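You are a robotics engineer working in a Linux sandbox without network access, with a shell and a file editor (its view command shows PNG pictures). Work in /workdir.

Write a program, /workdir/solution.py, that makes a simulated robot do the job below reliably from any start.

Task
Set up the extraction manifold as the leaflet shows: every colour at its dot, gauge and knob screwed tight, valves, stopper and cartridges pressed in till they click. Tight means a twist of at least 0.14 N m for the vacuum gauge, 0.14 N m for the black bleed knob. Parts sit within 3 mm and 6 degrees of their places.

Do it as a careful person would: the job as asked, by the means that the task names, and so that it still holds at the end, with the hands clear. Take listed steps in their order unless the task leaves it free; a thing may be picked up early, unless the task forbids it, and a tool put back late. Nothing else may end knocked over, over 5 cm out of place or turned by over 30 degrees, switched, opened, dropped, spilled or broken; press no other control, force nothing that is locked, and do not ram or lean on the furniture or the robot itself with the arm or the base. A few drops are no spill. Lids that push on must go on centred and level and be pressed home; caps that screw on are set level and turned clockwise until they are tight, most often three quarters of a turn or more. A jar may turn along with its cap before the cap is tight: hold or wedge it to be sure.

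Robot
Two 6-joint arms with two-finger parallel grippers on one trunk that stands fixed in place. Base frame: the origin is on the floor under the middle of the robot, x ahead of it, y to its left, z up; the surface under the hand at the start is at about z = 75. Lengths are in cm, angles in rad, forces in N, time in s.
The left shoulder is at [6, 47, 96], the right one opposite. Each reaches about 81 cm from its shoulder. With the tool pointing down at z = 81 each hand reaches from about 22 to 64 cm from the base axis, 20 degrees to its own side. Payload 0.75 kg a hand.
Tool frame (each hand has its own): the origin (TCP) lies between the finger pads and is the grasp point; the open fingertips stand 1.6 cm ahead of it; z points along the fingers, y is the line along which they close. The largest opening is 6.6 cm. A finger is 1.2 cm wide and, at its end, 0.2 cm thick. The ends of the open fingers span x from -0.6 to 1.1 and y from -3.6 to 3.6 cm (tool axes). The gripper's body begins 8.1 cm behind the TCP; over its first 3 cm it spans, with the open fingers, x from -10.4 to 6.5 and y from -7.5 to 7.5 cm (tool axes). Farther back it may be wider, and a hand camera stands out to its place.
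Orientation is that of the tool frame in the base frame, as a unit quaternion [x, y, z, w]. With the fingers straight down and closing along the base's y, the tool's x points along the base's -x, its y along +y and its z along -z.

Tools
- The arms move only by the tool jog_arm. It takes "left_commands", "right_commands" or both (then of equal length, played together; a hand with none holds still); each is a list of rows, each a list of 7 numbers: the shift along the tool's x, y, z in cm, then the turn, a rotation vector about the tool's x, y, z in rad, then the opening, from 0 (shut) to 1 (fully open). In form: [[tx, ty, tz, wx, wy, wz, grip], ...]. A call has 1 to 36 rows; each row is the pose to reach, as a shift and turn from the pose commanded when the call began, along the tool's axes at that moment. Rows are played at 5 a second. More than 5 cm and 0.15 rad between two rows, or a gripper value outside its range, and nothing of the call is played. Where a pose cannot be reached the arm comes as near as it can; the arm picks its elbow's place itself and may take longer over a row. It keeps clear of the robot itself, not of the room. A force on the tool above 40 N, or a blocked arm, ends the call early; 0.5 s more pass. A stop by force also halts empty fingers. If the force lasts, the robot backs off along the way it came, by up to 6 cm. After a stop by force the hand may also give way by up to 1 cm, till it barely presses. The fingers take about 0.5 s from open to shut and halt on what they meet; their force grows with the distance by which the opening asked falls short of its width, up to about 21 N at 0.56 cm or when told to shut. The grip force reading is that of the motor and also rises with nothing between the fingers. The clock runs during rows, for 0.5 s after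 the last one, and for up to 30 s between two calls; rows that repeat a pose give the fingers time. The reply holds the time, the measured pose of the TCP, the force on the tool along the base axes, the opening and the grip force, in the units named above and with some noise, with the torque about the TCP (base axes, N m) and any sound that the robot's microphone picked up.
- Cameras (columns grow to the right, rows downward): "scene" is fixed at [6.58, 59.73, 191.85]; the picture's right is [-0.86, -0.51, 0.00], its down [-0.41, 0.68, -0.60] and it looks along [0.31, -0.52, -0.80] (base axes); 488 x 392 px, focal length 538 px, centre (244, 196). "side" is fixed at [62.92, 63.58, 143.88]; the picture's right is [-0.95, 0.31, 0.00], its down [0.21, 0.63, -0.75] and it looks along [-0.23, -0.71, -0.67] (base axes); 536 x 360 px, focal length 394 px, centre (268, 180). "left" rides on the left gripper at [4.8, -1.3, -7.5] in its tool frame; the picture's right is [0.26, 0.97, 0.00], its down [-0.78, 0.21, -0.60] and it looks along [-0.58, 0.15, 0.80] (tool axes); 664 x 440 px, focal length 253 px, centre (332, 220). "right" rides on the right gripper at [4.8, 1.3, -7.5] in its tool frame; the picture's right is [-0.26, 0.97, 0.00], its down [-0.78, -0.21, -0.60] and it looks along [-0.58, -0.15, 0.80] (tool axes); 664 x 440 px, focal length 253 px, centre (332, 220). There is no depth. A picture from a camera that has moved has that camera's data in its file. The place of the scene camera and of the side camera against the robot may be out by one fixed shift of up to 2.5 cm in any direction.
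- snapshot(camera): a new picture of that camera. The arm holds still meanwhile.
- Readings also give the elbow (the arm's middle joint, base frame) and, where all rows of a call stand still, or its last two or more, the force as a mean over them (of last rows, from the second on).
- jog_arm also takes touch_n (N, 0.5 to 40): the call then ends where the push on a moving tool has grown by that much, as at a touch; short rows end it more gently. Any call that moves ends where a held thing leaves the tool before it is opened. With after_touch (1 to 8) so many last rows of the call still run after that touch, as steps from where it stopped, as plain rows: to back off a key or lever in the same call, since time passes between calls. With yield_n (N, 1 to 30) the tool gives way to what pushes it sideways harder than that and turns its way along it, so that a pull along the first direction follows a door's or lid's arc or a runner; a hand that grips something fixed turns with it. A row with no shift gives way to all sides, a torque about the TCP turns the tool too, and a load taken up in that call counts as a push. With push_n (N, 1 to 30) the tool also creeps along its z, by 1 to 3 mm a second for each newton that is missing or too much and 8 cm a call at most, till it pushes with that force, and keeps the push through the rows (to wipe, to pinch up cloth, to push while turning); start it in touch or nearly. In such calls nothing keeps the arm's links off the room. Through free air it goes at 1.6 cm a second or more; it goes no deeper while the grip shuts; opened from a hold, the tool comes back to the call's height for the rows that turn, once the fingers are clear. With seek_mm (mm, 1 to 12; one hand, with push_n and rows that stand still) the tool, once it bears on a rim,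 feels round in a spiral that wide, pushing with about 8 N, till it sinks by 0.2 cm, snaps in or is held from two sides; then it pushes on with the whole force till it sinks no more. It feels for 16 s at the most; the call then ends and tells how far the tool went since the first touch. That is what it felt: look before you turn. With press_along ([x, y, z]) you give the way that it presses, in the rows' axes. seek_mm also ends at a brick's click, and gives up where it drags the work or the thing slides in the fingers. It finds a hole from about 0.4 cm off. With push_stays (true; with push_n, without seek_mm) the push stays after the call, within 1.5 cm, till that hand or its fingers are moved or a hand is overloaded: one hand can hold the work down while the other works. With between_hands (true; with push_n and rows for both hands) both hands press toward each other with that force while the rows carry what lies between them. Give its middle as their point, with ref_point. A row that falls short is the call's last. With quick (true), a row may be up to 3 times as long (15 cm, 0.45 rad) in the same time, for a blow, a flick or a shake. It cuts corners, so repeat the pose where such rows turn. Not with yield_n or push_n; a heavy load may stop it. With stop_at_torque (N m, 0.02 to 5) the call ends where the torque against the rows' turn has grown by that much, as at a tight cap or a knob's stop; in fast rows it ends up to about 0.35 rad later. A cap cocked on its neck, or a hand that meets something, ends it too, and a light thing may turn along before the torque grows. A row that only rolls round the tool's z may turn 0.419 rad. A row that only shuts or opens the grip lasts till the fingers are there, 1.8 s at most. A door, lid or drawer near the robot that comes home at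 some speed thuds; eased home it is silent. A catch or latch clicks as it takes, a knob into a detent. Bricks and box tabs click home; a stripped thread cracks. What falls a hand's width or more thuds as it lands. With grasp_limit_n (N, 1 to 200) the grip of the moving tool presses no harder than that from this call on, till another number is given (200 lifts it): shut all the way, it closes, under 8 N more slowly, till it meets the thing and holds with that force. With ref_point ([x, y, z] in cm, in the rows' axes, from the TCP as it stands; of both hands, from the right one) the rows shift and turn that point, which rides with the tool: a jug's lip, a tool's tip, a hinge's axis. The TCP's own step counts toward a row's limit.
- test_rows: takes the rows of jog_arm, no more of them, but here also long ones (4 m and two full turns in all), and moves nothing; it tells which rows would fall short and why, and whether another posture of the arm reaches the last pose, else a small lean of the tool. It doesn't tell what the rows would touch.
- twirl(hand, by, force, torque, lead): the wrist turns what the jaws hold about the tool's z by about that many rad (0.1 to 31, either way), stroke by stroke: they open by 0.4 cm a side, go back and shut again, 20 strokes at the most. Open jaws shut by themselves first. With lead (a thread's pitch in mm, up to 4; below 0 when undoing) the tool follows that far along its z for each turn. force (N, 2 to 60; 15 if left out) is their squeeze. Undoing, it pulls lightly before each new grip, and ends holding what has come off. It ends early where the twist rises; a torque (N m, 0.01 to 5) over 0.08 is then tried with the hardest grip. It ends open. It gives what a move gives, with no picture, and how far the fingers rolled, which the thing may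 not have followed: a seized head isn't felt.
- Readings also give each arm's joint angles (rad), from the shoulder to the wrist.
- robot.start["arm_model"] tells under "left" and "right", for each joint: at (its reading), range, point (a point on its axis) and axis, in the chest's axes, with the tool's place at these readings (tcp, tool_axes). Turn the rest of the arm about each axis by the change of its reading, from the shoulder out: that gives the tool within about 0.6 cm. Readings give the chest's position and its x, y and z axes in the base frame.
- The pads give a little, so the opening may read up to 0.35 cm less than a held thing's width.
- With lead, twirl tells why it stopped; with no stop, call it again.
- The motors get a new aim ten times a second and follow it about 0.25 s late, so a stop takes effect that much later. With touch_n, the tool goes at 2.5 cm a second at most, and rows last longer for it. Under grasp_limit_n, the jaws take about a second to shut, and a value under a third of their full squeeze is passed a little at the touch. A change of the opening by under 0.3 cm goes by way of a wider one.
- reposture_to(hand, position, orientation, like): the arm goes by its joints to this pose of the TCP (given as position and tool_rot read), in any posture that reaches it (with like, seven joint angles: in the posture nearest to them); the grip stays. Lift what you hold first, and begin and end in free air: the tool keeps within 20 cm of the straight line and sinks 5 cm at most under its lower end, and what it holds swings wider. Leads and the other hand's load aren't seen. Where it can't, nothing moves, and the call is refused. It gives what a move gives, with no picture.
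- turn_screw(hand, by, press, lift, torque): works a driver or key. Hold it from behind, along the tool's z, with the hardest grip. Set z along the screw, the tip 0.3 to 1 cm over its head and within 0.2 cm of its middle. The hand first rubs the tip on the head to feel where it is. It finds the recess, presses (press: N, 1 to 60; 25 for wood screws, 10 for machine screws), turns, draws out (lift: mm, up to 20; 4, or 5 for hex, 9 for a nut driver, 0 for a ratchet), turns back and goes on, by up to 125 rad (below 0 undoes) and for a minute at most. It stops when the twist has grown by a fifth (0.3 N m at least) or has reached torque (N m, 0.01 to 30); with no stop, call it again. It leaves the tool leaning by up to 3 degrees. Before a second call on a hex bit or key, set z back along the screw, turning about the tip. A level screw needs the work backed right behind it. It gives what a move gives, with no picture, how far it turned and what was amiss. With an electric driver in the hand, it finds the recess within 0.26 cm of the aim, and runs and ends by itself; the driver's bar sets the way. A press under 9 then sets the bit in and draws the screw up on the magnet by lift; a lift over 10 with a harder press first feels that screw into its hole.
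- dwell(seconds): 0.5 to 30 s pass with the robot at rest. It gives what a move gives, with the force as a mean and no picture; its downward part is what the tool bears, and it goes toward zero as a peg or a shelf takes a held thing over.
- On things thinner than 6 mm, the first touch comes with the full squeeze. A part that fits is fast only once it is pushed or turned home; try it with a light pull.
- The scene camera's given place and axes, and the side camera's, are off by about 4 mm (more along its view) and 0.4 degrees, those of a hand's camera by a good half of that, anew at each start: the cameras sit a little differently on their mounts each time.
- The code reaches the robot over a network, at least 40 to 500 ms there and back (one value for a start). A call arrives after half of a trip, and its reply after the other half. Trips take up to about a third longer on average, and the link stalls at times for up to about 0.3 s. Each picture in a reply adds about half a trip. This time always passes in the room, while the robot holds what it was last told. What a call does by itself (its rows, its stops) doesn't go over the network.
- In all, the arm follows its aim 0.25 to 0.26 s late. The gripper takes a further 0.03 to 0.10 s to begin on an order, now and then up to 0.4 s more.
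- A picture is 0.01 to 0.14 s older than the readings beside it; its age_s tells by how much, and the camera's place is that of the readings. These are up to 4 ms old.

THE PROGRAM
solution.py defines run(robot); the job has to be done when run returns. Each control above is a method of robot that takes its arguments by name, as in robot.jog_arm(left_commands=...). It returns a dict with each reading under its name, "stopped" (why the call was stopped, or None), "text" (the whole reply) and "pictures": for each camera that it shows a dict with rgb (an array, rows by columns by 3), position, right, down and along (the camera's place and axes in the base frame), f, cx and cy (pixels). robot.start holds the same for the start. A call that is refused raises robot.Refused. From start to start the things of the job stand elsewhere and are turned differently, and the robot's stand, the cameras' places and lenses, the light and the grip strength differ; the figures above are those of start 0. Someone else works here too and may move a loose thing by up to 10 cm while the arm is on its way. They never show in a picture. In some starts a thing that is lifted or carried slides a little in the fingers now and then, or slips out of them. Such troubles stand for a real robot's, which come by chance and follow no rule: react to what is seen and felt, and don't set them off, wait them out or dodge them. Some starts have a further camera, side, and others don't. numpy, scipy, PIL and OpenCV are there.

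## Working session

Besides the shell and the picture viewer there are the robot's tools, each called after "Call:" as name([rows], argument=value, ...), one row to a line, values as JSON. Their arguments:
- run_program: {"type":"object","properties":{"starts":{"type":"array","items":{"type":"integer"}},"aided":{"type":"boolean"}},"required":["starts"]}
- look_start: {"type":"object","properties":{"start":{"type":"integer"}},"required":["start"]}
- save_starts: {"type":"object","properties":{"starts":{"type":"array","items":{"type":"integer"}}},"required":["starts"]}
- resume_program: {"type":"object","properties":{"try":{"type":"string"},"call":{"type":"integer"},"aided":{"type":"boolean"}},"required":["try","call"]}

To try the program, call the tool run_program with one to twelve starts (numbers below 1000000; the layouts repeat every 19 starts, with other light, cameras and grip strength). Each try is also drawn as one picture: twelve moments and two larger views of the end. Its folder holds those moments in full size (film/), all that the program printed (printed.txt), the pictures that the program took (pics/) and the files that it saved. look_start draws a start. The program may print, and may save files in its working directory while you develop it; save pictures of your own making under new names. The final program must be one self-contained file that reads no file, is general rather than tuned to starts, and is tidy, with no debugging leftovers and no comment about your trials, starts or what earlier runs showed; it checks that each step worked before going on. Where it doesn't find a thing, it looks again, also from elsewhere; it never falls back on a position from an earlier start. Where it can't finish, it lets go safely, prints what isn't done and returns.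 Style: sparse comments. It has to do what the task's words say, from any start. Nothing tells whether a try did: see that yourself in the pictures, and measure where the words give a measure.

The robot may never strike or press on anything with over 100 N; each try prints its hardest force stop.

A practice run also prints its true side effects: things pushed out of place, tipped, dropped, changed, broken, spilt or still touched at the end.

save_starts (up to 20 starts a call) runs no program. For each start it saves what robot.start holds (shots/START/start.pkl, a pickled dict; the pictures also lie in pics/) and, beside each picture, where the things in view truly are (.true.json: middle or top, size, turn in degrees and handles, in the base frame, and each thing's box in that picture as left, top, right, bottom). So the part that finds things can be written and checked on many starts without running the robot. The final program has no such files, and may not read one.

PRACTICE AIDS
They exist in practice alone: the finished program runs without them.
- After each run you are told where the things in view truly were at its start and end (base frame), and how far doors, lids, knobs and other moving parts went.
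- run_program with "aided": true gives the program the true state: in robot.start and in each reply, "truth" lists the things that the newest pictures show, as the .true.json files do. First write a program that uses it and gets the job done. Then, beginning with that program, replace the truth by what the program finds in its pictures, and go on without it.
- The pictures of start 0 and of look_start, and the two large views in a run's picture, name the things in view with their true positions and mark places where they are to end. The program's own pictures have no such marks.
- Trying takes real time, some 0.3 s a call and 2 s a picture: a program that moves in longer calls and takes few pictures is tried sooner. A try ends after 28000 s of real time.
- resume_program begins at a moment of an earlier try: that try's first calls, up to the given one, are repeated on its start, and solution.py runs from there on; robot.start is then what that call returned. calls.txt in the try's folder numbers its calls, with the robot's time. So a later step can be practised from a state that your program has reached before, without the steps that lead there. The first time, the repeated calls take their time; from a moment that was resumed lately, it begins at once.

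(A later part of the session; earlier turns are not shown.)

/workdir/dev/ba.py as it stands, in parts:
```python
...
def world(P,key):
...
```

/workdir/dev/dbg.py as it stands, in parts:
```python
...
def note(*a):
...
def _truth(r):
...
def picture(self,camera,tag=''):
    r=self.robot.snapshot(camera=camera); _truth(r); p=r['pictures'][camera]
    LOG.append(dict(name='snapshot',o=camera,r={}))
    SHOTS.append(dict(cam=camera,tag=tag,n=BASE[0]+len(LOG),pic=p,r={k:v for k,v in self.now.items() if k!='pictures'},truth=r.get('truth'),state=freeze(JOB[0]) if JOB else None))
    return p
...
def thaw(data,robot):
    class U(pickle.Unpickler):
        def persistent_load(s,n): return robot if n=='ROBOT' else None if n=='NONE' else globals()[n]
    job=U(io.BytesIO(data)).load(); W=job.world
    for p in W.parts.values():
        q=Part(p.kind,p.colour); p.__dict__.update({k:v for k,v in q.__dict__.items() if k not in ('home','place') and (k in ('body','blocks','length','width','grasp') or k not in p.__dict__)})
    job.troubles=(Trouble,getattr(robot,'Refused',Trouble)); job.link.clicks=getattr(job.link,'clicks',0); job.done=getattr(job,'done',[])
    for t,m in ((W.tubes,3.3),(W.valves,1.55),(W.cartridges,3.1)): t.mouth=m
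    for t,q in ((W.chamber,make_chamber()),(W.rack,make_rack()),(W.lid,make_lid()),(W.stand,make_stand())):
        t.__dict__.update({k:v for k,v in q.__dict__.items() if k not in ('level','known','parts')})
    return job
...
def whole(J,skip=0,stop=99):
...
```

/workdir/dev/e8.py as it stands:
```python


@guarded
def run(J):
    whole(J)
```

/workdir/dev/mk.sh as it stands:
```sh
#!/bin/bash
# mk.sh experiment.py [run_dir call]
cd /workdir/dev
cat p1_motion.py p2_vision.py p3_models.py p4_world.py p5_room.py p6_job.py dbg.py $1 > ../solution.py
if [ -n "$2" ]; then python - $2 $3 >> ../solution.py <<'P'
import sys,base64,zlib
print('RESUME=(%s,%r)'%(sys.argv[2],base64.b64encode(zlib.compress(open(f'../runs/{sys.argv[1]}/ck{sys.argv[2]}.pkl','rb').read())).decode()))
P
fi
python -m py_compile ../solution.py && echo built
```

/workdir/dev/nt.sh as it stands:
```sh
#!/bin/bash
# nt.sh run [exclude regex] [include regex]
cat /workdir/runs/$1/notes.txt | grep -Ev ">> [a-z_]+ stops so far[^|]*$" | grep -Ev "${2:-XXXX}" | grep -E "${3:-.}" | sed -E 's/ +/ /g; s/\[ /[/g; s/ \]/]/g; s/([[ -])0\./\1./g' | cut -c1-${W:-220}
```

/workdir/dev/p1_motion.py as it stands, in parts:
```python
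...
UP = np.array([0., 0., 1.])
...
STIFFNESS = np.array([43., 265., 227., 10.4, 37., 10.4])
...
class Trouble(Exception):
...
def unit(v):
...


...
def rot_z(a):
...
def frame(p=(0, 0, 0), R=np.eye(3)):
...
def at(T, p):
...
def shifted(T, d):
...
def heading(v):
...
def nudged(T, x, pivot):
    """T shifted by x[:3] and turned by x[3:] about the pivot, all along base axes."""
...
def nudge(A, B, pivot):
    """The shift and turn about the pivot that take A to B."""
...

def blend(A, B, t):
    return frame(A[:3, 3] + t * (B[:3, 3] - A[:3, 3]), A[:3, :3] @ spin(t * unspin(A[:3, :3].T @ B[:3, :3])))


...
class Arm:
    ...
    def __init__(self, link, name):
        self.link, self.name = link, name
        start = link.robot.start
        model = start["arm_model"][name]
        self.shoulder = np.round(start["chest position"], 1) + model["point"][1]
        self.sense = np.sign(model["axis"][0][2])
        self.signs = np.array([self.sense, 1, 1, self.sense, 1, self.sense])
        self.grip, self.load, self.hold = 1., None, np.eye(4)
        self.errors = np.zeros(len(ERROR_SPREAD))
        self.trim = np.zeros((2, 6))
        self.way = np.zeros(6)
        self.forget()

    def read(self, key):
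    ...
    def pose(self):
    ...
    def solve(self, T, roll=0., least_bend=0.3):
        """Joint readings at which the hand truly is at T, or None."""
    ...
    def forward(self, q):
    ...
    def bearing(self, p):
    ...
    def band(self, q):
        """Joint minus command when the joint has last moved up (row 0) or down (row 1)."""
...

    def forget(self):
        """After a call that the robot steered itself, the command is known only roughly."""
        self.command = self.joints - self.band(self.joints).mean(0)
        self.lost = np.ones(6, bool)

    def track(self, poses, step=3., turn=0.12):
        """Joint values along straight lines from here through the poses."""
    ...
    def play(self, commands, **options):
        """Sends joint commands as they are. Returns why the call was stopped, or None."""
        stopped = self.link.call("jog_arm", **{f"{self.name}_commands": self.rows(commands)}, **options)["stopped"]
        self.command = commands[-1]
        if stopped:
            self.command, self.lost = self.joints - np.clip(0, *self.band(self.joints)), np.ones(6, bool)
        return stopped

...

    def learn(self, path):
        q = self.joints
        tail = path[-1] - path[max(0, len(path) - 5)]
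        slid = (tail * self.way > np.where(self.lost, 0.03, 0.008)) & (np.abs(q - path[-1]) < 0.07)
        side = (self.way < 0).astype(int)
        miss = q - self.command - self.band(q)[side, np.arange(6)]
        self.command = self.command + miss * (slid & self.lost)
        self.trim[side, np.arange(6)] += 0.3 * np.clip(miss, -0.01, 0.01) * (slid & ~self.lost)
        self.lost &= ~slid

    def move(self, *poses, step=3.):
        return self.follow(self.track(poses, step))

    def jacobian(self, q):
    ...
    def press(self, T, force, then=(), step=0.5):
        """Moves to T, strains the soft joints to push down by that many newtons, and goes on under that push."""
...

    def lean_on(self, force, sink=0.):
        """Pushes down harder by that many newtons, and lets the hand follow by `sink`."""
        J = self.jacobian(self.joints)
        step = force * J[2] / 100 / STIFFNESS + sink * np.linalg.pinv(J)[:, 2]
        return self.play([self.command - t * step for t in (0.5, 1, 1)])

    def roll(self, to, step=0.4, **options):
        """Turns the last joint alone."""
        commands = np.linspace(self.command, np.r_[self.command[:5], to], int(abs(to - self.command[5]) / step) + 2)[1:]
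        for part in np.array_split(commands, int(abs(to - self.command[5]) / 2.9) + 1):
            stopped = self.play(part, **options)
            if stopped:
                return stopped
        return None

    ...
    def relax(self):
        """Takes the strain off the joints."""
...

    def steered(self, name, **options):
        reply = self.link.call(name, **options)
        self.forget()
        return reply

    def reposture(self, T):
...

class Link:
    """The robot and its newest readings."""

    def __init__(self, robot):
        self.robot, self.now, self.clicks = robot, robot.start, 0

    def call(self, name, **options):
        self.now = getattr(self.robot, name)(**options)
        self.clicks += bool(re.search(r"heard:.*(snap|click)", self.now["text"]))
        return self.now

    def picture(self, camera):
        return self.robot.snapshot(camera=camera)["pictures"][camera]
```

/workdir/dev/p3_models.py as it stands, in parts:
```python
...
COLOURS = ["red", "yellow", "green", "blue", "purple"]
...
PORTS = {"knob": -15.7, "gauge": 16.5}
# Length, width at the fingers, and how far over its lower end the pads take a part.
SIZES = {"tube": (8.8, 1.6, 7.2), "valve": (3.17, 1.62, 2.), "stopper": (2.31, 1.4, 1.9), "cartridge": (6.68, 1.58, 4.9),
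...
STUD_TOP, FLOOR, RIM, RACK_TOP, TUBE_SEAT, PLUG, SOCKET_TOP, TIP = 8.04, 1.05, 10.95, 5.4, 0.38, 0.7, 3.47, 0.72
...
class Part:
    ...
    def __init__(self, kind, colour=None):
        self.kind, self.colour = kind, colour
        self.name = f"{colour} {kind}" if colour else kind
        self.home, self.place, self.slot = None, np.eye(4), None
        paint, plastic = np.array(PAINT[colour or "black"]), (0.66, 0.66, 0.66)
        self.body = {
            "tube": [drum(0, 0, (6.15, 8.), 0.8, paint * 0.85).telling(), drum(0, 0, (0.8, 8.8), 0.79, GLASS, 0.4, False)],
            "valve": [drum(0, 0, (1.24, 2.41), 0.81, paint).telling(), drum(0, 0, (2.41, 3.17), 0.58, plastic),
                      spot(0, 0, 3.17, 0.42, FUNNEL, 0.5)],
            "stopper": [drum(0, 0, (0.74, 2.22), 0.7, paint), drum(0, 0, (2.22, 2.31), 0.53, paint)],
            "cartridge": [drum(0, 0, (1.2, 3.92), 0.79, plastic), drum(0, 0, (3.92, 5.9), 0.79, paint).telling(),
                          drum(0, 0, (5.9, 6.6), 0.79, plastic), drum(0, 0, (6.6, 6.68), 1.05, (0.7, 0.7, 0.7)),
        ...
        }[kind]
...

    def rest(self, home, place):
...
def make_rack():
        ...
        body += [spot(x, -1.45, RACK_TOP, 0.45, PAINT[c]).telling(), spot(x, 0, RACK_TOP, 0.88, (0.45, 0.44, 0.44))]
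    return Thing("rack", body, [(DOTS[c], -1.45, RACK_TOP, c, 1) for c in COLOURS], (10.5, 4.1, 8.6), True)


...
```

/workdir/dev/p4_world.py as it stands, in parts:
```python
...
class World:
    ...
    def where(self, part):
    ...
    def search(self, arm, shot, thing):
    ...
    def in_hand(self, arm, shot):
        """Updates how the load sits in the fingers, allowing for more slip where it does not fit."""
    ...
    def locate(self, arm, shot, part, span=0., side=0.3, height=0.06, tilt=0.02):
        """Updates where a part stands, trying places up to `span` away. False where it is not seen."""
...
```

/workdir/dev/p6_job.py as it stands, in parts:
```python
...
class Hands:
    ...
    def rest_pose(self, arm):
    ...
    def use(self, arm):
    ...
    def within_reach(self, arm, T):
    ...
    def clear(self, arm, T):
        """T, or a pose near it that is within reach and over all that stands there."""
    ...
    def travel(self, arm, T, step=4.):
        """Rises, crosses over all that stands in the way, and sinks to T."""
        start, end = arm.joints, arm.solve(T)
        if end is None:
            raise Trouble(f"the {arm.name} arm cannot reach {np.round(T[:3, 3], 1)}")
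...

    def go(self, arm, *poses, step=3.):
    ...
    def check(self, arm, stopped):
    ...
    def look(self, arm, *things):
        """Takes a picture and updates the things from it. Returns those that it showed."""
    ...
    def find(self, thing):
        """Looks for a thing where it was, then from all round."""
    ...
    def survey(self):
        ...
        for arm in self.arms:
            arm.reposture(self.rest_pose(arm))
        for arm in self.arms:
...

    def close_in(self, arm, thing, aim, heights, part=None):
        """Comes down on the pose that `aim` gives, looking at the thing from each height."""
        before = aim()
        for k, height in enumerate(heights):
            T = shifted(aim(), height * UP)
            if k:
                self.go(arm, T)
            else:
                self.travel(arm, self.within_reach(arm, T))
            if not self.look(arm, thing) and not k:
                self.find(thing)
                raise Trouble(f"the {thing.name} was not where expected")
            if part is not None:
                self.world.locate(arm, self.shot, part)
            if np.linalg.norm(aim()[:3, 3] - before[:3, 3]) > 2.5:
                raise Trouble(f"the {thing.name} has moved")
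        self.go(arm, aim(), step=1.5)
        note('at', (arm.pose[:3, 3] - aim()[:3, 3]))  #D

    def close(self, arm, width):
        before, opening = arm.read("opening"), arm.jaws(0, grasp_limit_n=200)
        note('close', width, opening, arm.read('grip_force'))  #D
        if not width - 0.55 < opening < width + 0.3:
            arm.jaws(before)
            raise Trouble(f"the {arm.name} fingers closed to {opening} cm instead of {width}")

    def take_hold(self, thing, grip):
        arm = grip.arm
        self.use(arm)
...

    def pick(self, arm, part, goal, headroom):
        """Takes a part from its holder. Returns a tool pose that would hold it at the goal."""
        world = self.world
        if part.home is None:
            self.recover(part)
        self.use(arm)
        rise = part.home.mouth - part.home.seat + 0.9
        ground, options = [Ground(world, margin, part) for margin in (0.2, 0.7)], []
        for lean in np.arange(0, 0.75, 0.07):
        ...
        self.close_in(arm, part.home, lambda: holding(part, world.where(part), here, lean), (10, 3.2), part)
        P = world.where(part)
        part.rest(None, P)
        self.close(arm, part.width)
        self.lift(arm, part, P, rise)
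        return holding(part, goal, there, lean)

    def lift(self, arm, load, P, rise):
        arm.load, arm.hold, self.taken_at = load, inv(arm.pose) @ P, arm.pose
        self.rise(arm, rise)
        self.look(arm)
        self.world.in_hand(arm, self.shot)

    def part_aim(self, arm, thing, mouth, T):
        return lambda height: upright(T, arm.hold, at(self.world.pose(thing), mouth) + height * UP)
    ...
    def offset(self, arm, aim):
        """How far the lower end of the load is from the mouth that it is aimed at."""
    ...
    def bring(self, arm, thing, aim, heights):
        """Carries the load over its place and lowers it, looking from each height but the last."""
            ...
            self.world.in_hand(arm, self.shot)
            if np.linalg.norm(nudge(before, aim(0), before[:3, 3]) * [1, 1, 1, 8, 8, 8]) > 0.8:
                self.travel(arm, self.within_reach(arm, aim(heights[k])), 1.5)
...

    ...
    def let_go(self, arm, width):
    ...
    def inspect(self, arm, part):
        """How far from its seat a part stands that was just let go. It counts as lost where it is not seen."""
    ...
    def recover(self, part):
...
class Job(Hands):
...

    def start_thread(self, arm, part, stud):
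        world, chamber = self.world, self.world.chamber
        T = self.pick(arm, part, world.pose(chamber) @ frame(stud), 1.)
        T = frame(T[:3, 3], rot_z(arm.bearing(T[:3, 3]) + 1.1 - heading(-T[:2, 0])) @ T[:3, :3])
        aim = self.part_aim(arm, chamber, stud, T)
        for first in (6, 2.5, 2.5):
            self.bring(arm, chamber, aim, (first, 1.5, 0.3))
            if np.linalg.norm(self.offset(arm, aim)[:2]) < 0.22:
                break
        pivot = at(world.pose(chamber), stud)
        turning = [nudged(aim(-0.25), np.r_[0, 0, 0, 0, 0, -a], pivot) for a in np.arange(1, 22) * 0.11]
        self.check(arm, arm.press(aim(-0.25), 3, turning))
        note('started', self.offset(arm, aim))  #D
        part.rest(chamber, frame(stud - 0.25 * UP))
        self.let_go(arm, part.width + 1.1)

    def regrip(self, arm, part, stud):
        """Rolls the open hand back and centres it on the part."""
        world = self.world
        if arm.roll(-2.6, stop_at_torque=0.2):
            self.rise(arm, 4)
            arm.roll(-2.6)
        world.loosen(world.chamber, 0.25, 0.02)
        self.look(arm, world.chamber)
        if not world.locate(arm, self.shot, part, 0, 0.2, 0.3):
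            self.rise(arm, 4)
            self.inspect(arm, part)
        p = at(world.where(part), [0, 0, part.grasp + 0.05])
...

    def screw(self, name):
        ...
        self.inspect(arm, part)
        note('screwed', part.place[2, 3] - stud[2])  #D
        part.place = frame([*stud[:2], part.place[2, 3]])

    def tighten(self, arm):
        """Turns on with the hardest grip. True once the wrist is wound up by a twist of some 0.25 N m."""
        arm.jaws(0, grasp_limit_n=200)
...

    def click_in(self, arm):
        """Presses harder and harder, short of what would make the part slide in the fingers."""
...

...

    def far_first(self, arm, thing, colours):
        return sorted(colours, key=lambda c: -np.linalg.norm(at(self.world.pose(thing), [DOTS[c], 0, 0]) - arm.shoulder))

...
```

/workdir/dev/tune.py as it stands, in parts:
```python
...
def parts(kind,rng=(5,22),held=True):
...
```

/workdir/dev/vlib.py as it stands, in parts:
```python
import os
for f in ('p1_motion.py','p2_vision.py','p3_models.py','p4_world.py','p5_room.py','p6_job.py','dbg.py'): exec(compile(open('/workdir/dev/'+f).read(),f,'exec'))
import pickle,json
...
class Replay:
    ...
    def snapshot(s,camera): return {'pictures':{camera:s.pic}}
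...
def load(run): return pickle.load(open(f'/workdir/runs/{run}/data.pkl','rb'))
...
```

```bash
cd /workdir/dev; grep -n "steered\|forget\|\.lost" p*.py dbg.py | cut -c1-150; python - <<'E'
import re
def sub(f,a,b,n=1):
    s=open(f).read(); assert s.count(a)>=1,(f,a); assert n==0 or s.count(a)==n,(f,a,s.count(a)); open(f,'w').write(s.replace(a,b))
f='p1_motion.py'
sub(f,'''        self.way = np.zeros(6)
        self.forget()
''','''        self.way = np.zeros(6)
        self.command, self.unsure = self.joints, True
''')
sub(f,'''    def forget(self):
        """After a call that the robot steered itself, the command is known only roughly."""
        self.command = self.joints - self.band(self.joints).mean(0)
        self.lost = np.ones(6, bool)

''','')
sub(f,'''            self.command, self.lost = self.joints - np.clip(0, *self.band(self.joints)), np.ones(6, bool)
''','''            self.command, self.unsure = self.joints - np.clip(0, *self.band(self.joints)), True
''')
s=open(f).read()
a=s.index('    def learn(self, path):'); b=s.index('    def move(self, *poses')
s=s[:a]+'''    def learn(self, path):
        q, side = self.joints, (self.way < 0).astype(int)
        slid = (path[-1] - path[max(0, len(path) - 5)]) * self.way > 0.008
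        miss = q - self.command - self.band(q)[side, np.arange(6)]
        self.trim[side, np.arange(6)] += 0.3 * np.clip(miss, -0.01, 0.01) * slid * (not self.unsure)
        self.trim = np.clip(self.trim, -0.012, 0.012)

'''+s[b:]
a=s.index('    def lean_on(self'); b=s.index('    def roll(self')
s=s[:a]+'''    def lean_on(self, force, sink=0.):
        """Pushes down harder by that many newtons, and lets the hand follow by `sink`."""
        q, start = self.joints, self.command.copy()
        start[1:3] = np.maximum(start, q - self.band(q)[0])[1:3]
        J = self.jacobian(q)
        step = force * J[2] / 100 / STIFFNESS + sink * np.linalg.pinv(J)[:, 2]
        return self.play([start - t * step for t in (0.5, 1, 1)])

'''+s[b:]
a=s.index('    def steered(self'); b=s.index('class Link:')
s=s[:a]+'''    def reposture(self, q):
        """Commands a posture outright. Rows only add to the command, and a stop leaves it in doubt."""
        T = self.forward(q)
        self.link.call("reposture_to", hand=self.name, position=T[:3, 3].tolist(),
                       orientation=Rotation.from_matrix(T[:3, :3]).as_quat().tolist(),
                       like=np.insert(q * self.signs, 2, 0.).tolist())
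        self.command, self.unsure = q, False


'''+s[b:]
a=s.index('    def call(self, name')
s=s[:a]+'''    def listen(self, reply):
        self.clicks += bool(re.search(r"heard:.*(snap|click)", reply["text"]))
        return reply

    def call(self, name, **options):
        self.now = self.listen(getattr(self.robot, name)(**options))
        return self.now

    def picture(self, camera):
        return self.listen(self.robot.snapshot(camera=camera))["pictures"][camera]
'''
open(f,'w').write(s)
sub('dbg.py',"r=self.robot.snapshot(camera=camera); _truth(r)","r=self.listen(self.robot.snapshot(camera=camera)); _truth(r)")
sub('dbg.py',"    for t,m in ((W.tubes","    for a in job.arms: a.unsure=getattr(a,'unsure',True)\n    for t,m in ((W.tubes")

f='p6_job.py'
sub(f,'arm.reposture(self.rest_pose(arm))','arm.reposture(arm.solve(self.rest_pose(arm)))')
sub(f,'''        start, end = arm.joints, arm.solve(T)
''','''        if arm.unsure:
            self.go(arm, self.clear(arm, arm.pose))
            before = arm.pose  #D
            arm.reposture(arm.command)
            note('resync', nudge(before, arm.pose, before[:3, 3]))  #D
        start, end = arm.joints, arm.solve(T)
''')
s=open(f).read()
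a=s.index('    def close_in(self'); b=s.index('    def close(self')
s=s[:a]+'''    def close_in(self, arm, thing, aim, heights, part=None):
        """Comes down on the pose that `aim` gives, looking at the thing from a far and a near height."""
        before, bias = aim(), np.zeros(3)
        far, near = -heights[0] * before[:3, 2], heights[1] * unit(UP - before[:3, 2])
        self.travel(arm, self.within_reach(arm, shifted(before, far)))
        if not self.look(arm, thing):
            self.find(thing)
            self.use(arm)
            self.travel(arm, self.within_reach(arm, shifted(before, far)))
        for _ in range(3):
            if part is not None:
                self.world.locate(arm, self.shot, part)
            if np.linalg.norm(nudge(before, aim(), before[:3, 3]) * [1, 1, 1, 8, 8, 8]) > 2.5:
                raise Trouble(f"the {thing.name} has moved")
            self.go(arm, shifted(aim(), near))
            self.look(arm, thing)
            if part is not None:
                self.world.locate(arm, self.shot, part)
            if np.linalg.norm(nudge(before, aim(), before[:3, 3]) * [1, 1, 1, 8, 8, 8]) > 2.5:
                raise Trouble(f"the {thing.name} has moved")
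            self.go(arm, shifted(aim(), bias), step=1.5)
            off = (arm.pose - aim())[:3, 3]
            note('at', off)  #D
            if np.linalg.norm(off * [1, 1, 0.7]) < 0.38:
                return
            bias -= 0.7 * off * (off[2] < 0.4)

'''+s[b:]
open(f,'w').write(s)
E
```

```text
p1_motion.py:121:        self.forget()
p1_motion.py:193:    def forget(self):
p1_motion.py:194:        """After a call that the robot steered itself, the command is known only roughly."""
p1_motion.py:196:        self.lost = np.ones(6, bool)
p1_motion.py:249:            self.command, self.lost = self.joints - np.clip(0, *self.band(self.joints)), np.ones(6, bool)
p1_motion.py:271:        slid = (tail * self.way > np.where(self.lost, 0.03, 0.008)) & (np.abs(q - path[-1]) < 0.07)
p1_motion.py:274:        self.command = self.command + miss * (slid & self.lost)
p1_motion.py:275:        self.trim[side, np.arange(6)] += 0.3 * np.clip(miss, -0.01, 0.01) * (slid & ~self.lost)
p1_motion.py:276:        self.lost &= ~slid
p1_motion.py:320:    def steered(self, name, **options):
p1_motion.py:322:        self.forget()
p1_motion.py:331:        self.command, self.lost = q, np.zeros(6, bool)
```

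```bash
cd /workdir/dev; python - <<'E'
def sub(f,a,b,n=1):
    s=open(f).read(); assert s.count(a)>=1,(f,a); assert n==0 or s.count(a)==n,(f,a,s.count(a)); open(f,'w').write(s.replace(a,b))
def between(f,a,b,new):
    s=open(f).read(); i=s.index(a); j=s.index(b,i); open(f,'w').write(s[:i]+new+s[j:])
f='p6_job.py'
between(f,'    def close_in(self','    def close(self','''    def close_in(self, arm, thing, aim, heights, part=None):
        """Comes down on the pose that `aim` gives, looking at the thing from a far and a near height."""
        first, bias = aim(), np.zeros(3)
        far, near = -heights[0] * first[:3, 2], heights[1] * unit(UP - first[:3, 2])

        def seen_from(move, offset):
            move(arm, self.within_reach(arm, shifted(aim(), offset)))
            seen = self.look(arm, thing)
            if part is not None:
                self.world.locate(arm, self.shot, part)
            if gap(first, aim()) > 2.5:
                raise Trouble(f"the {thing.name} has moved")
            return seen

        if not (seen_from(self.travel, far) and seen_from(self.go, near)):
            self.find(thing)
            self.use(arm)
            seen_from(self.travel, far)
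            seen_from(self.go, near)
        for _ in range(3):
            self.go(arm, shifted(aim(), bias), step=1.5)
            off = (arm.pose - aim())[:3, 3]
            note('at', off)  #D
            if np.linalg.norm(off * [1, 1, 0.7]) < 0.4:
                return
            bias -= 0.7 * off * (off[2] < 0.4)
            seen_from(self.go, near)
        self.go(arm, shifted(aim(), bias), step=1.5)

''')
sub('p1_motion.py','''def blend(A, B, t):''','''def gap(A, B):
    """How far two poses are apart, with a turn counted at 8 cm from its axis."""
    return np.linalg.norm(nudge(A, B, A[:3, 3]) * [1, 1, 1, 8, 8, 8])


def blend(A, B, t):''')
sub(f,"if np.linalg.norm(nudge(before, aim(0), before[:3, 3]) * [1, 1, 1, 8, 8, 8]) > 0.8:","if gap(before, aim(0)) > 0.8:")
sub(f,'''    def pick(self, arm, part, goal, headroom):
        """Takes a part from its holder. Returns a tool pose that would hold it at the goal."""
        world = self.world
        if part.home is None:
            self.recover(part)
        self.use(arm)
        rise = part.home.mouth - part.home.seat + 0.9
''','''    def pick(self, arm, part, goal, headroom):
        """Grips a part and draws it out of its holder. Returns a tool pose that would hold it at the goal."""
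        world = self.world
        if part.home is None:
            self.recover(part)
        self.use(arm)
        rise = 0 if part.home is world.lid else part.home.mouth - part.home.seat + 0.9
''')
sub(f,'''        P = world.where(part)
        part.rest(None, P)
        self.close(arm, part.width)
        self.lift(arm, part, P, rise)
''','''        self.close(arm, part.width)
        part.rest(None, world.where(part))
        self.lift(arm, part, part.place, rise)
''')
sub(f,'''        self.rise(arm, rise)
        self.look(arm)
        self.world.in_hand(arm, self.shot)

''','''        if rise:
            self.rise(arm, rise)
        self.review(arm)

    def review(self, arm, *things):
        """Looks at how the load sits in the fingers."""
        self.look(arm, *things)
        self.world.in_hand(arm, self.shot)

''')
s=open(f).read()
import re
s=re.sub(r'( +)self\.look\(arm(, \w+)?\)\n +(?:self\.)?world\.in_hand\(arm, self\.shot\)\n',lambda m:f'{m[1]}self.review(arm{m[2] or ""})\n',s)
open(f,'w').write(s)
between(f,'    def start_thread(self','    def regrip(self','''    def start_thread(self, arm, part, stud):
        world, chamber, depth = self.world, self.world.chamber, THREADS[part.kind][0]
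        T = self.pick(arm, part, world.pose(chamber) @ frame(stud), 1.)
        T = frame(T[:3, 3], rot_z(arm.bearing(T[:3, 3]) + 1.1 - heading(-T[:2, 0])) @ T[:3, :3])
        aim = self.part_aim(arm, chamber, stud, T)
        for first in (6, 2.5, 2.5, 2.5, 2.5, 2.5):
            self.bring(arm, chamber, aim, (first, 1.5, 0.3))
            if np.linalg.norm(self.offset(arm, aim)[:2]) > 0.22:
                continue
            self.go(arm, aim(-depth), step=0.3)
            self.check(arm, arm.lean_on(3))
            note('set on', self.offset(arm, aim))  #D
            pivot = at(world.pose(chamber), stud)
            turning = [nudged(aim(-depth), np.r_[0, 0, 0, 0, 0, -a], pivot) for a in np.arange(22) * 0.11]
            arm.relax()
            self.check(arm, arm.press(turning[0], 3, turning[1:]))
            self.review(arm, chamber)
            off = self.offset(arm, aim)
            note('started', off)  #D
            if off[2] < 0.27 - depth and np.linalg.norm(off[:2]) < 0.5:
                part.rest(chamber, frame(stud - depth * UP))
                return self.let_go(arm, part.width + 1.1)
            arm.relax()
            self.go(arm, *turning[::-1], nudged(turning[0], np.r_[0, 0, 0, 0, 0, 0.4], pivot))
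        raise Trouble(f"the {part.name} does not take its thread")

''')
sub(f,'''        note('screwed', part.place[2, 3] - stud[2])  #D
        part.place = frame([*stud[:2], part.place[2, 3]])
''','''        note('screwed', part.place[2, 3] - stud[2])  #D
        part.place = frame([*stud[:2], part.place[2, 3]])
        if part.place[2, 3] > stud[2] - THREADS[name][1] + 0.2:
            raise Trouble(f"the {name} binds before it is home")
''')
sub('p3_models.py','''# Length, width''','''# How far under the top of its stud a part takes the thread, and how far it is when home.
THREADS = {"knob": (0.2, 0.72), "gauge": (0.5, 0.86)}
# Length, width''')
sub('p3_models.py','''self.home, self.place, self.slot = None, np.eye(4), None''','''self.home, self.place, self.slot, self.clicked = None, np.eye(4), None, False''')
sub('p3_models.py','''for c in COLOURS], (10.5, 4.1, 8.6), True)''','''for c in COLOURS], (10.5, 4.1, 8.6), True,
                 seat=TUBE_SEAT, mouth=RACK_TOP)''')
between(f,'    def click_in(self','    def far_first(self','''    def click_in(self, arm, aim):
        """Presses harder and harder, short of what would make the part slide in the fingers."""
        clicks = self.link.clicks
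        self.go(arm, aim(min(self.offset(arm, aim)[2], -0.5)), step=0.3)
        note('entered', self.offset(arm, aim))  #D
        for force, sink in ((5, 0.2), (2.5, 0.1), (3, 0), (3, 0)):
            if self.link.clicks == clicks:
                self.check(arm, arm.lean_on(force, sink))
        return self.link.clicks > clicks

    def plug(self, name, colour, level):
        world, arm, lid = self.world, self.right, self.world.lid
        part, mouth = world.parts[name], np.array([DOTS[colour], 0, level])
        inside = part.home is lid
        aim = self.part_aim(arm, lid, mouth, self.pick(arm, part, world.pose(lid) @ frame(mouth), 3))
        # A part that has gone in is never drawn out again, since the lid would come up with it.
        for first in (4, 2.5, 2.5, 2.5, 2.5):
            if part.clicked:
                break
            if not inside:
                self.bring(arm, lid, aim, (first, 1.3, 0.3))
                if np.linalg.norm(self.offset(arm, aim)[:2]) > 0.2:
                    continue
            part.clicked = self.click_in(arm, aim)
            note('clicked' if part.clicked else 'no click', self.offset(arm, aim))  #D
            arm.relax()
            if not part.clicked:
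                self.review(arm, lid)
            inside = inside or part.clicked or self.offset(arm, aim)[2] < -0.15
        if not inside:
            raise Trouble(f"the {name} does not go in")
        for _ in range(2):
            if np.linalg.norm(self.offset(arm, aim)[:2]) > 0.13:
                self.go(arm, aim(self.offset(arm, aim)[2]))
                note('straightened', self.offset(arm, aim))  #D
        self.let_go(arm, part.width + 1.1)
        part.rest(lid, frame(mouth - TIP * UP))
        self.rise(arm, 4)
        off = self.inspect(arm, part)
        if not part.clicked:
            raise Trouble(f"the {name} has not clicked")
        if np.linalg.norm(off[:2]) > 0.05 + 0.035 * part.grasp:
            raise Trouble(f"the {name} leans")

''')
E
grep -n "review" p6_job.py | head -20; cat > score.py <<'E'
import pickle,sys,glob,numpy as np
np.set_printoptions(linewidth=200,suppress=True,precision=2)
DOTS=dict(zip(['red','yellow','green','blue','purple','black'],(np.arange(6)-2.5)*3.2))
for run in sorted(glob.glob(f'../runs/{sys.argv[1]}*')):
    D=pickle.load(open(run+'/data.pkl','rb')); T={}
    for s in D['shots']:
        t=s['truth']
        if t:
            for x in (t if isinstance(t,list) else t['things']): T[x['name']]=x
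    if 'manifold lid' not in T: continue
    lid=T['manifold lid']; a=np.radians(lid['yaw']); ex=np.array([np.cos(a),np.sin(a)]); c=np.array(lid['centre'][:2])
    out=[f"lid z{lid['centre'][2]} t{lid['tilt']} rack z{T['white tube rack']['centre'][2]}"]
    for kind in ('tube','valve','cartridge','stopper','gauge','knob'):
        rows=[]
        for n,x in T.items():
            if n.split()[-1]==kind:
                col=n.split()[0]; d=np.array(x['centre'][:2])-c-ex*DOTS.get(col,0)
                rows.append([np.hypot(*d),x['centre'][2],x['tilt']])
        if rows:
            r=np.array(rows); out.append(f"{kind[:4]}{len(r)} "+(f"off{r[:,0].max():.2f} " if kind not in('gauge','knob') else '')+f"z{r[:,1].min():.1f}-{r[:,1].max():.1f} t{r[:,2].max():.0f}")
    print(run[-6:],' | '.join(out))
E
python score.py 025
```

```text
258:        self.review(arm)
260:    def review(self, arm, *things):
283:            self.review(arm, thing)
286:                self.review(arm, thing)
416:            self.review(arm, chamber)
559:            self.review(arm)
562:            self.review(arm)
649:                self.review(arm, lid)
art105 lid z87.0 t0 rack z80.3 | tube5 off0.22 z80.8-80.8 t0 | valv4 off0.12 z89.6-89.6 t0 | cart4 off0.12 z93.8-93.8 t0
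art106 lid z87.4 t2 rack z80.3 | tube5 off0.75 z80.8-80.8 t0 | valv5 off42.13 z77.4-90.1 t6 | cart4 off0.40 z93.9-94.3 t2
art107 lid z76.7 t0 rack z79.3 | tube5 off23.69 z79.8-79.8 t0 | valv4 off53.65 z77.4-77.4 t0 | cart4 off59.50 z78.8-78.8 t0
art108 lid z87.0 t0 rack z80.3 | tube5 off0.55 z80.8-80.8 t0 | valv4 off0.14 z89.6-89.7 t1 | cart4 off0.14 z93.8-93.9 t1
art109 lid z87.4 t2 rack z80.3 | tube5 off0.43 z80.8-80.8 t0 | valv4 off0.10 z89.9-90.3 t4 | cart4 off0.21 z94.1-94.5 t3
art110 lid z87.0 t0 rack z80.3 | tube5 off0.37 z80.8-80.8 t0 | valv4 off0.12 z89.6-89.6 t1 | cart4 off0.12 z93.8-93.8 t0
art111 lid z76.7 t0 rack z79.3 | tube5 off26.10 z79.8-79.8 t0 | valv4 off50.66 z77.4-77.4 t0 | cart4 off56.46 z78.8-78.8 t0
art112 lid z87.0 t0 rack z80.3 | tube5 off0.32 z80.8-80.8 t0 | valv4 off0.00 z89.6-89.7 t3 | cart4 off0.10 z93.8-94.0 t0
art113 lid z87.0 t0 rack z80.3 | tube5 off51.17 z79.8-80.8 t8 | valv4 off0.05 z89.6-89.6 t1 | cart4 off0.06 z93.8-93.8 t1
art114 lid z87.0 t0 rack z80.3 | tube5 off0.37 z80.8-80.8 t0 | valv4 off0.05 z89.6-89.7 t1 | cart4 off0.11 z93.8-93.9 t1
art115 lid z87.0 t0 rack z80.3 | tube5 off0.26 z80.8-80.8 t0 | valv4 off0.12 z89.6-89.6 t1 | cart4 off0.20 z93.8-93.8 t1
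art117 lid z87.0 t0 rack z80.3 | tube5 off0.23 z80.8-80.8 t0 | valv4 off0.12 z89.6-89.7 t2 | cart4 off0.12 z93.8-94.0 t1
```

```bash
cd /workdir/dev; cat > e9.py <<'E'


@guarded
def run(J):
    J.left.unsure=True; J.left.trim[:]=0
    whole(J,0,4)
E
./mk.sh e9.py 025_start115 149
```

```text
built
```

Call:
resume_program(try="025_start115", call=149, aided=true)

```text
start 115: the program ran to its end; ended at 391 s after 66 calls; force stops 0; side effects: none; picture: runs/026_start115/film.png
truly, at the start (base frame, cm): glass vacuum chamber middle [40.4, -10.5, 80.5], turned 118.0 degrees; white tube rack middle [63.6, -17.8, 79.3], turned -75.0 degrees; manifold lid middle [64.2, 8.9, 76.7], turned -92.0 degrees; red banded collection tube middle [60.8, 28.5, 79.8], turned -90.0 degrees; yellow banded collection tube middle [49.4, 28.5, 79.8], turned -90.0 degrees; green banded collection tube middle [64.6, 28.5, 79.8], turned -90.0 degrees; blue banded collection tube middle [53.2, 28.5, 79.8], turned -90.0 degrees; purple banded collection tube middle [57.0, 28.5, 79.8], turned -90.0 degrees; red flow valve middle [51.8, -33.0, 77.4], turned -90.0 degrees; red banded sorbent cartridge middle [65.1, -40.5, 78.8], turned -90.0 degrees; yellow flow valve middle [63.2, -33.0, 77.4], turned -90.0 degrees; yellow banded sorbent cartridge middle [57.5, -40.5, 78.8], turned -90.0 degrees; green flow valve middle [48.0, -33.0, 77.4], turned -90.0 degrees; green banded sorbent cartridge middle [53.7, -40.5, 78.8], turned -90.0 degrees; blue flow valve middle [67.0, -33.0, 77.4], turned -90.0 degrees; blue banded sorbent cartridge middle [61.3, -40.5, 78.8], turned -90.0 degrees
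truly, at the end (base frame, cm): glass vacuum chamber middle [27.6, 12.2, 80.5], turned 86.0 degrees; white tube rack middle [63.6, -17.8, 79.3], turned -75.0 degrees; manifold lid middle [64.2, 8.9, 76.7], turned -92.0 degrees; red banded collection tube middle [60.8, 28.5, 79.8], turned -90.0 degrees; yellow banded collection tube middle [49.4, 28.5, 79.8], turned -90.0 degrees; green banded collection tube middle [64.6, 28.5, 79.8], turned -90.0 degrees; blue banded collection tube middle [53.2, 28.5, 79.8], turned -90.0 degrees; purple banded collection tube middle [57.0, 28.5, 79.8], turned -90.0 degrees; red flow valve middle [51.8, -33.0, 77.4], turned -90.0 degrees; red banded sorbent cartridge middle [65.1, -40.5, 78.8], turned -90.0 degrees; yellow flow valve middle [63.2, -33.0, 77.4], turned -90.0 degrees; yellow banded sorbent cartridge middle [57.5, -40.5, 78.8], turned -90.0 degrees; green flow valve middle [48.0, -33.0, 77.4], turned -90.0 degrees; green banded sorbent cartridge middle [53.7, -40.5, 78.8], turned -90.0 degrees; blue flow valve middle [67.0, -33.0, 77.4], turned -90.0 degrees; blue banded sorbent cartridge middle [61.3, -40.5, 78.8], turned -90.0 degrees
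```

```bash
cd /workdir/dev; ./nt.sh 026_start115 "tighten" . | head -60
```

```text
149/0 ## 3 screwing on the gauge
149/0 pick gauge .0 .0 -.51 -.7
152/0 resync [.03 -.07 .12 -.01 -. -.01]
155/1 look left ['sta+'] [49.15 20.83 .01]
155/1 locate gauge .79 34 [3.49 .01 .49] [. .]
157/2 look left ['sta+'] [49.15 20.83 .01]
157/2 locate gauge .76 34 [3.5 .01 .47] [. -.]
158/2 at [-.02 .02 -.08]
159/2 close 4.2 4.05 24.8
161/3 look left []
161/3 in hand 0 .8 29 [-.03 .04 -.01 . .01 -.]
163/4 look left ['cha+'] [27.44 11.75 1.49]
163/4 in hand 1 .85 32 [-.07 .02 .27 . .02 -.]
165/5 look left ['cha+'] [27.43 11.75 1.49]
165/5 in hand 0 .86 32 [.02 -.01 .03 . . .]
166/5 miss [.09 .07 .32] [. -.01 -.01]
168/5 set on [-.04 .07 -.62]
171/6 look left ['cha+'] [27.5 11.75 1.49]
171/6 in hand 0 .84 33 [.01 -.09 -.03 -. .01 .]
171/6 started [-.28 .01 -.61]
176/7 look left ['cha+'] [27.38 11.82 1.5]
176/7 locate gauge .88 37 [16.52 -. 7.45] [.01 .01]
176/7 stroke -.59 [.19 -.1 .12 -.03 .01 .07]
185/8 look left ['cha+'] [27.37 11.83 1.5]
185/8 locate gauge .84 39 [16.51 -. 7.35] [.01 .01]
185/8 stroke -.69 [-.02 -.01 .04 . . .01]
193/9 look left ['cha+'] [27.35 11.88 1.51]
193/9 locate gauge .82 37 [16.51 -. 7.26] [.01 .01]
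193/9 stroke -.78 [.01 -.08 .07 . . .01]
201/10 look left ['cha+'] [27.31 11.92 1.51]
201/10 locate gauge .84 38 [16.51 -.01 7.15] [.01 .01]
201/10 stroke -.89 [.03 -.05 .13 .01 . .02]
203/10 >> jog_arm stopped in row 7 (left hand): the torque grew by the amount asked; the commanded pose is now the measured one
209/11 look left ['cha+'] [27.29 11.96 1.51]
209/11 locate gauge .93 44 [16.5 . 7.14] [.01 -.]
209/11 inspect [.01 -. -.01]
209/11 screwed -.9
209/11 == checkpoint 209 screwing on the gauge t=383.6
211/11 resync [-.02 .05 .02 . . -.01]
214/11 resync [. . . . . .]
```

```bash
cd /workdir/dev; ./mk.sh e8.py
```

```text
built
```

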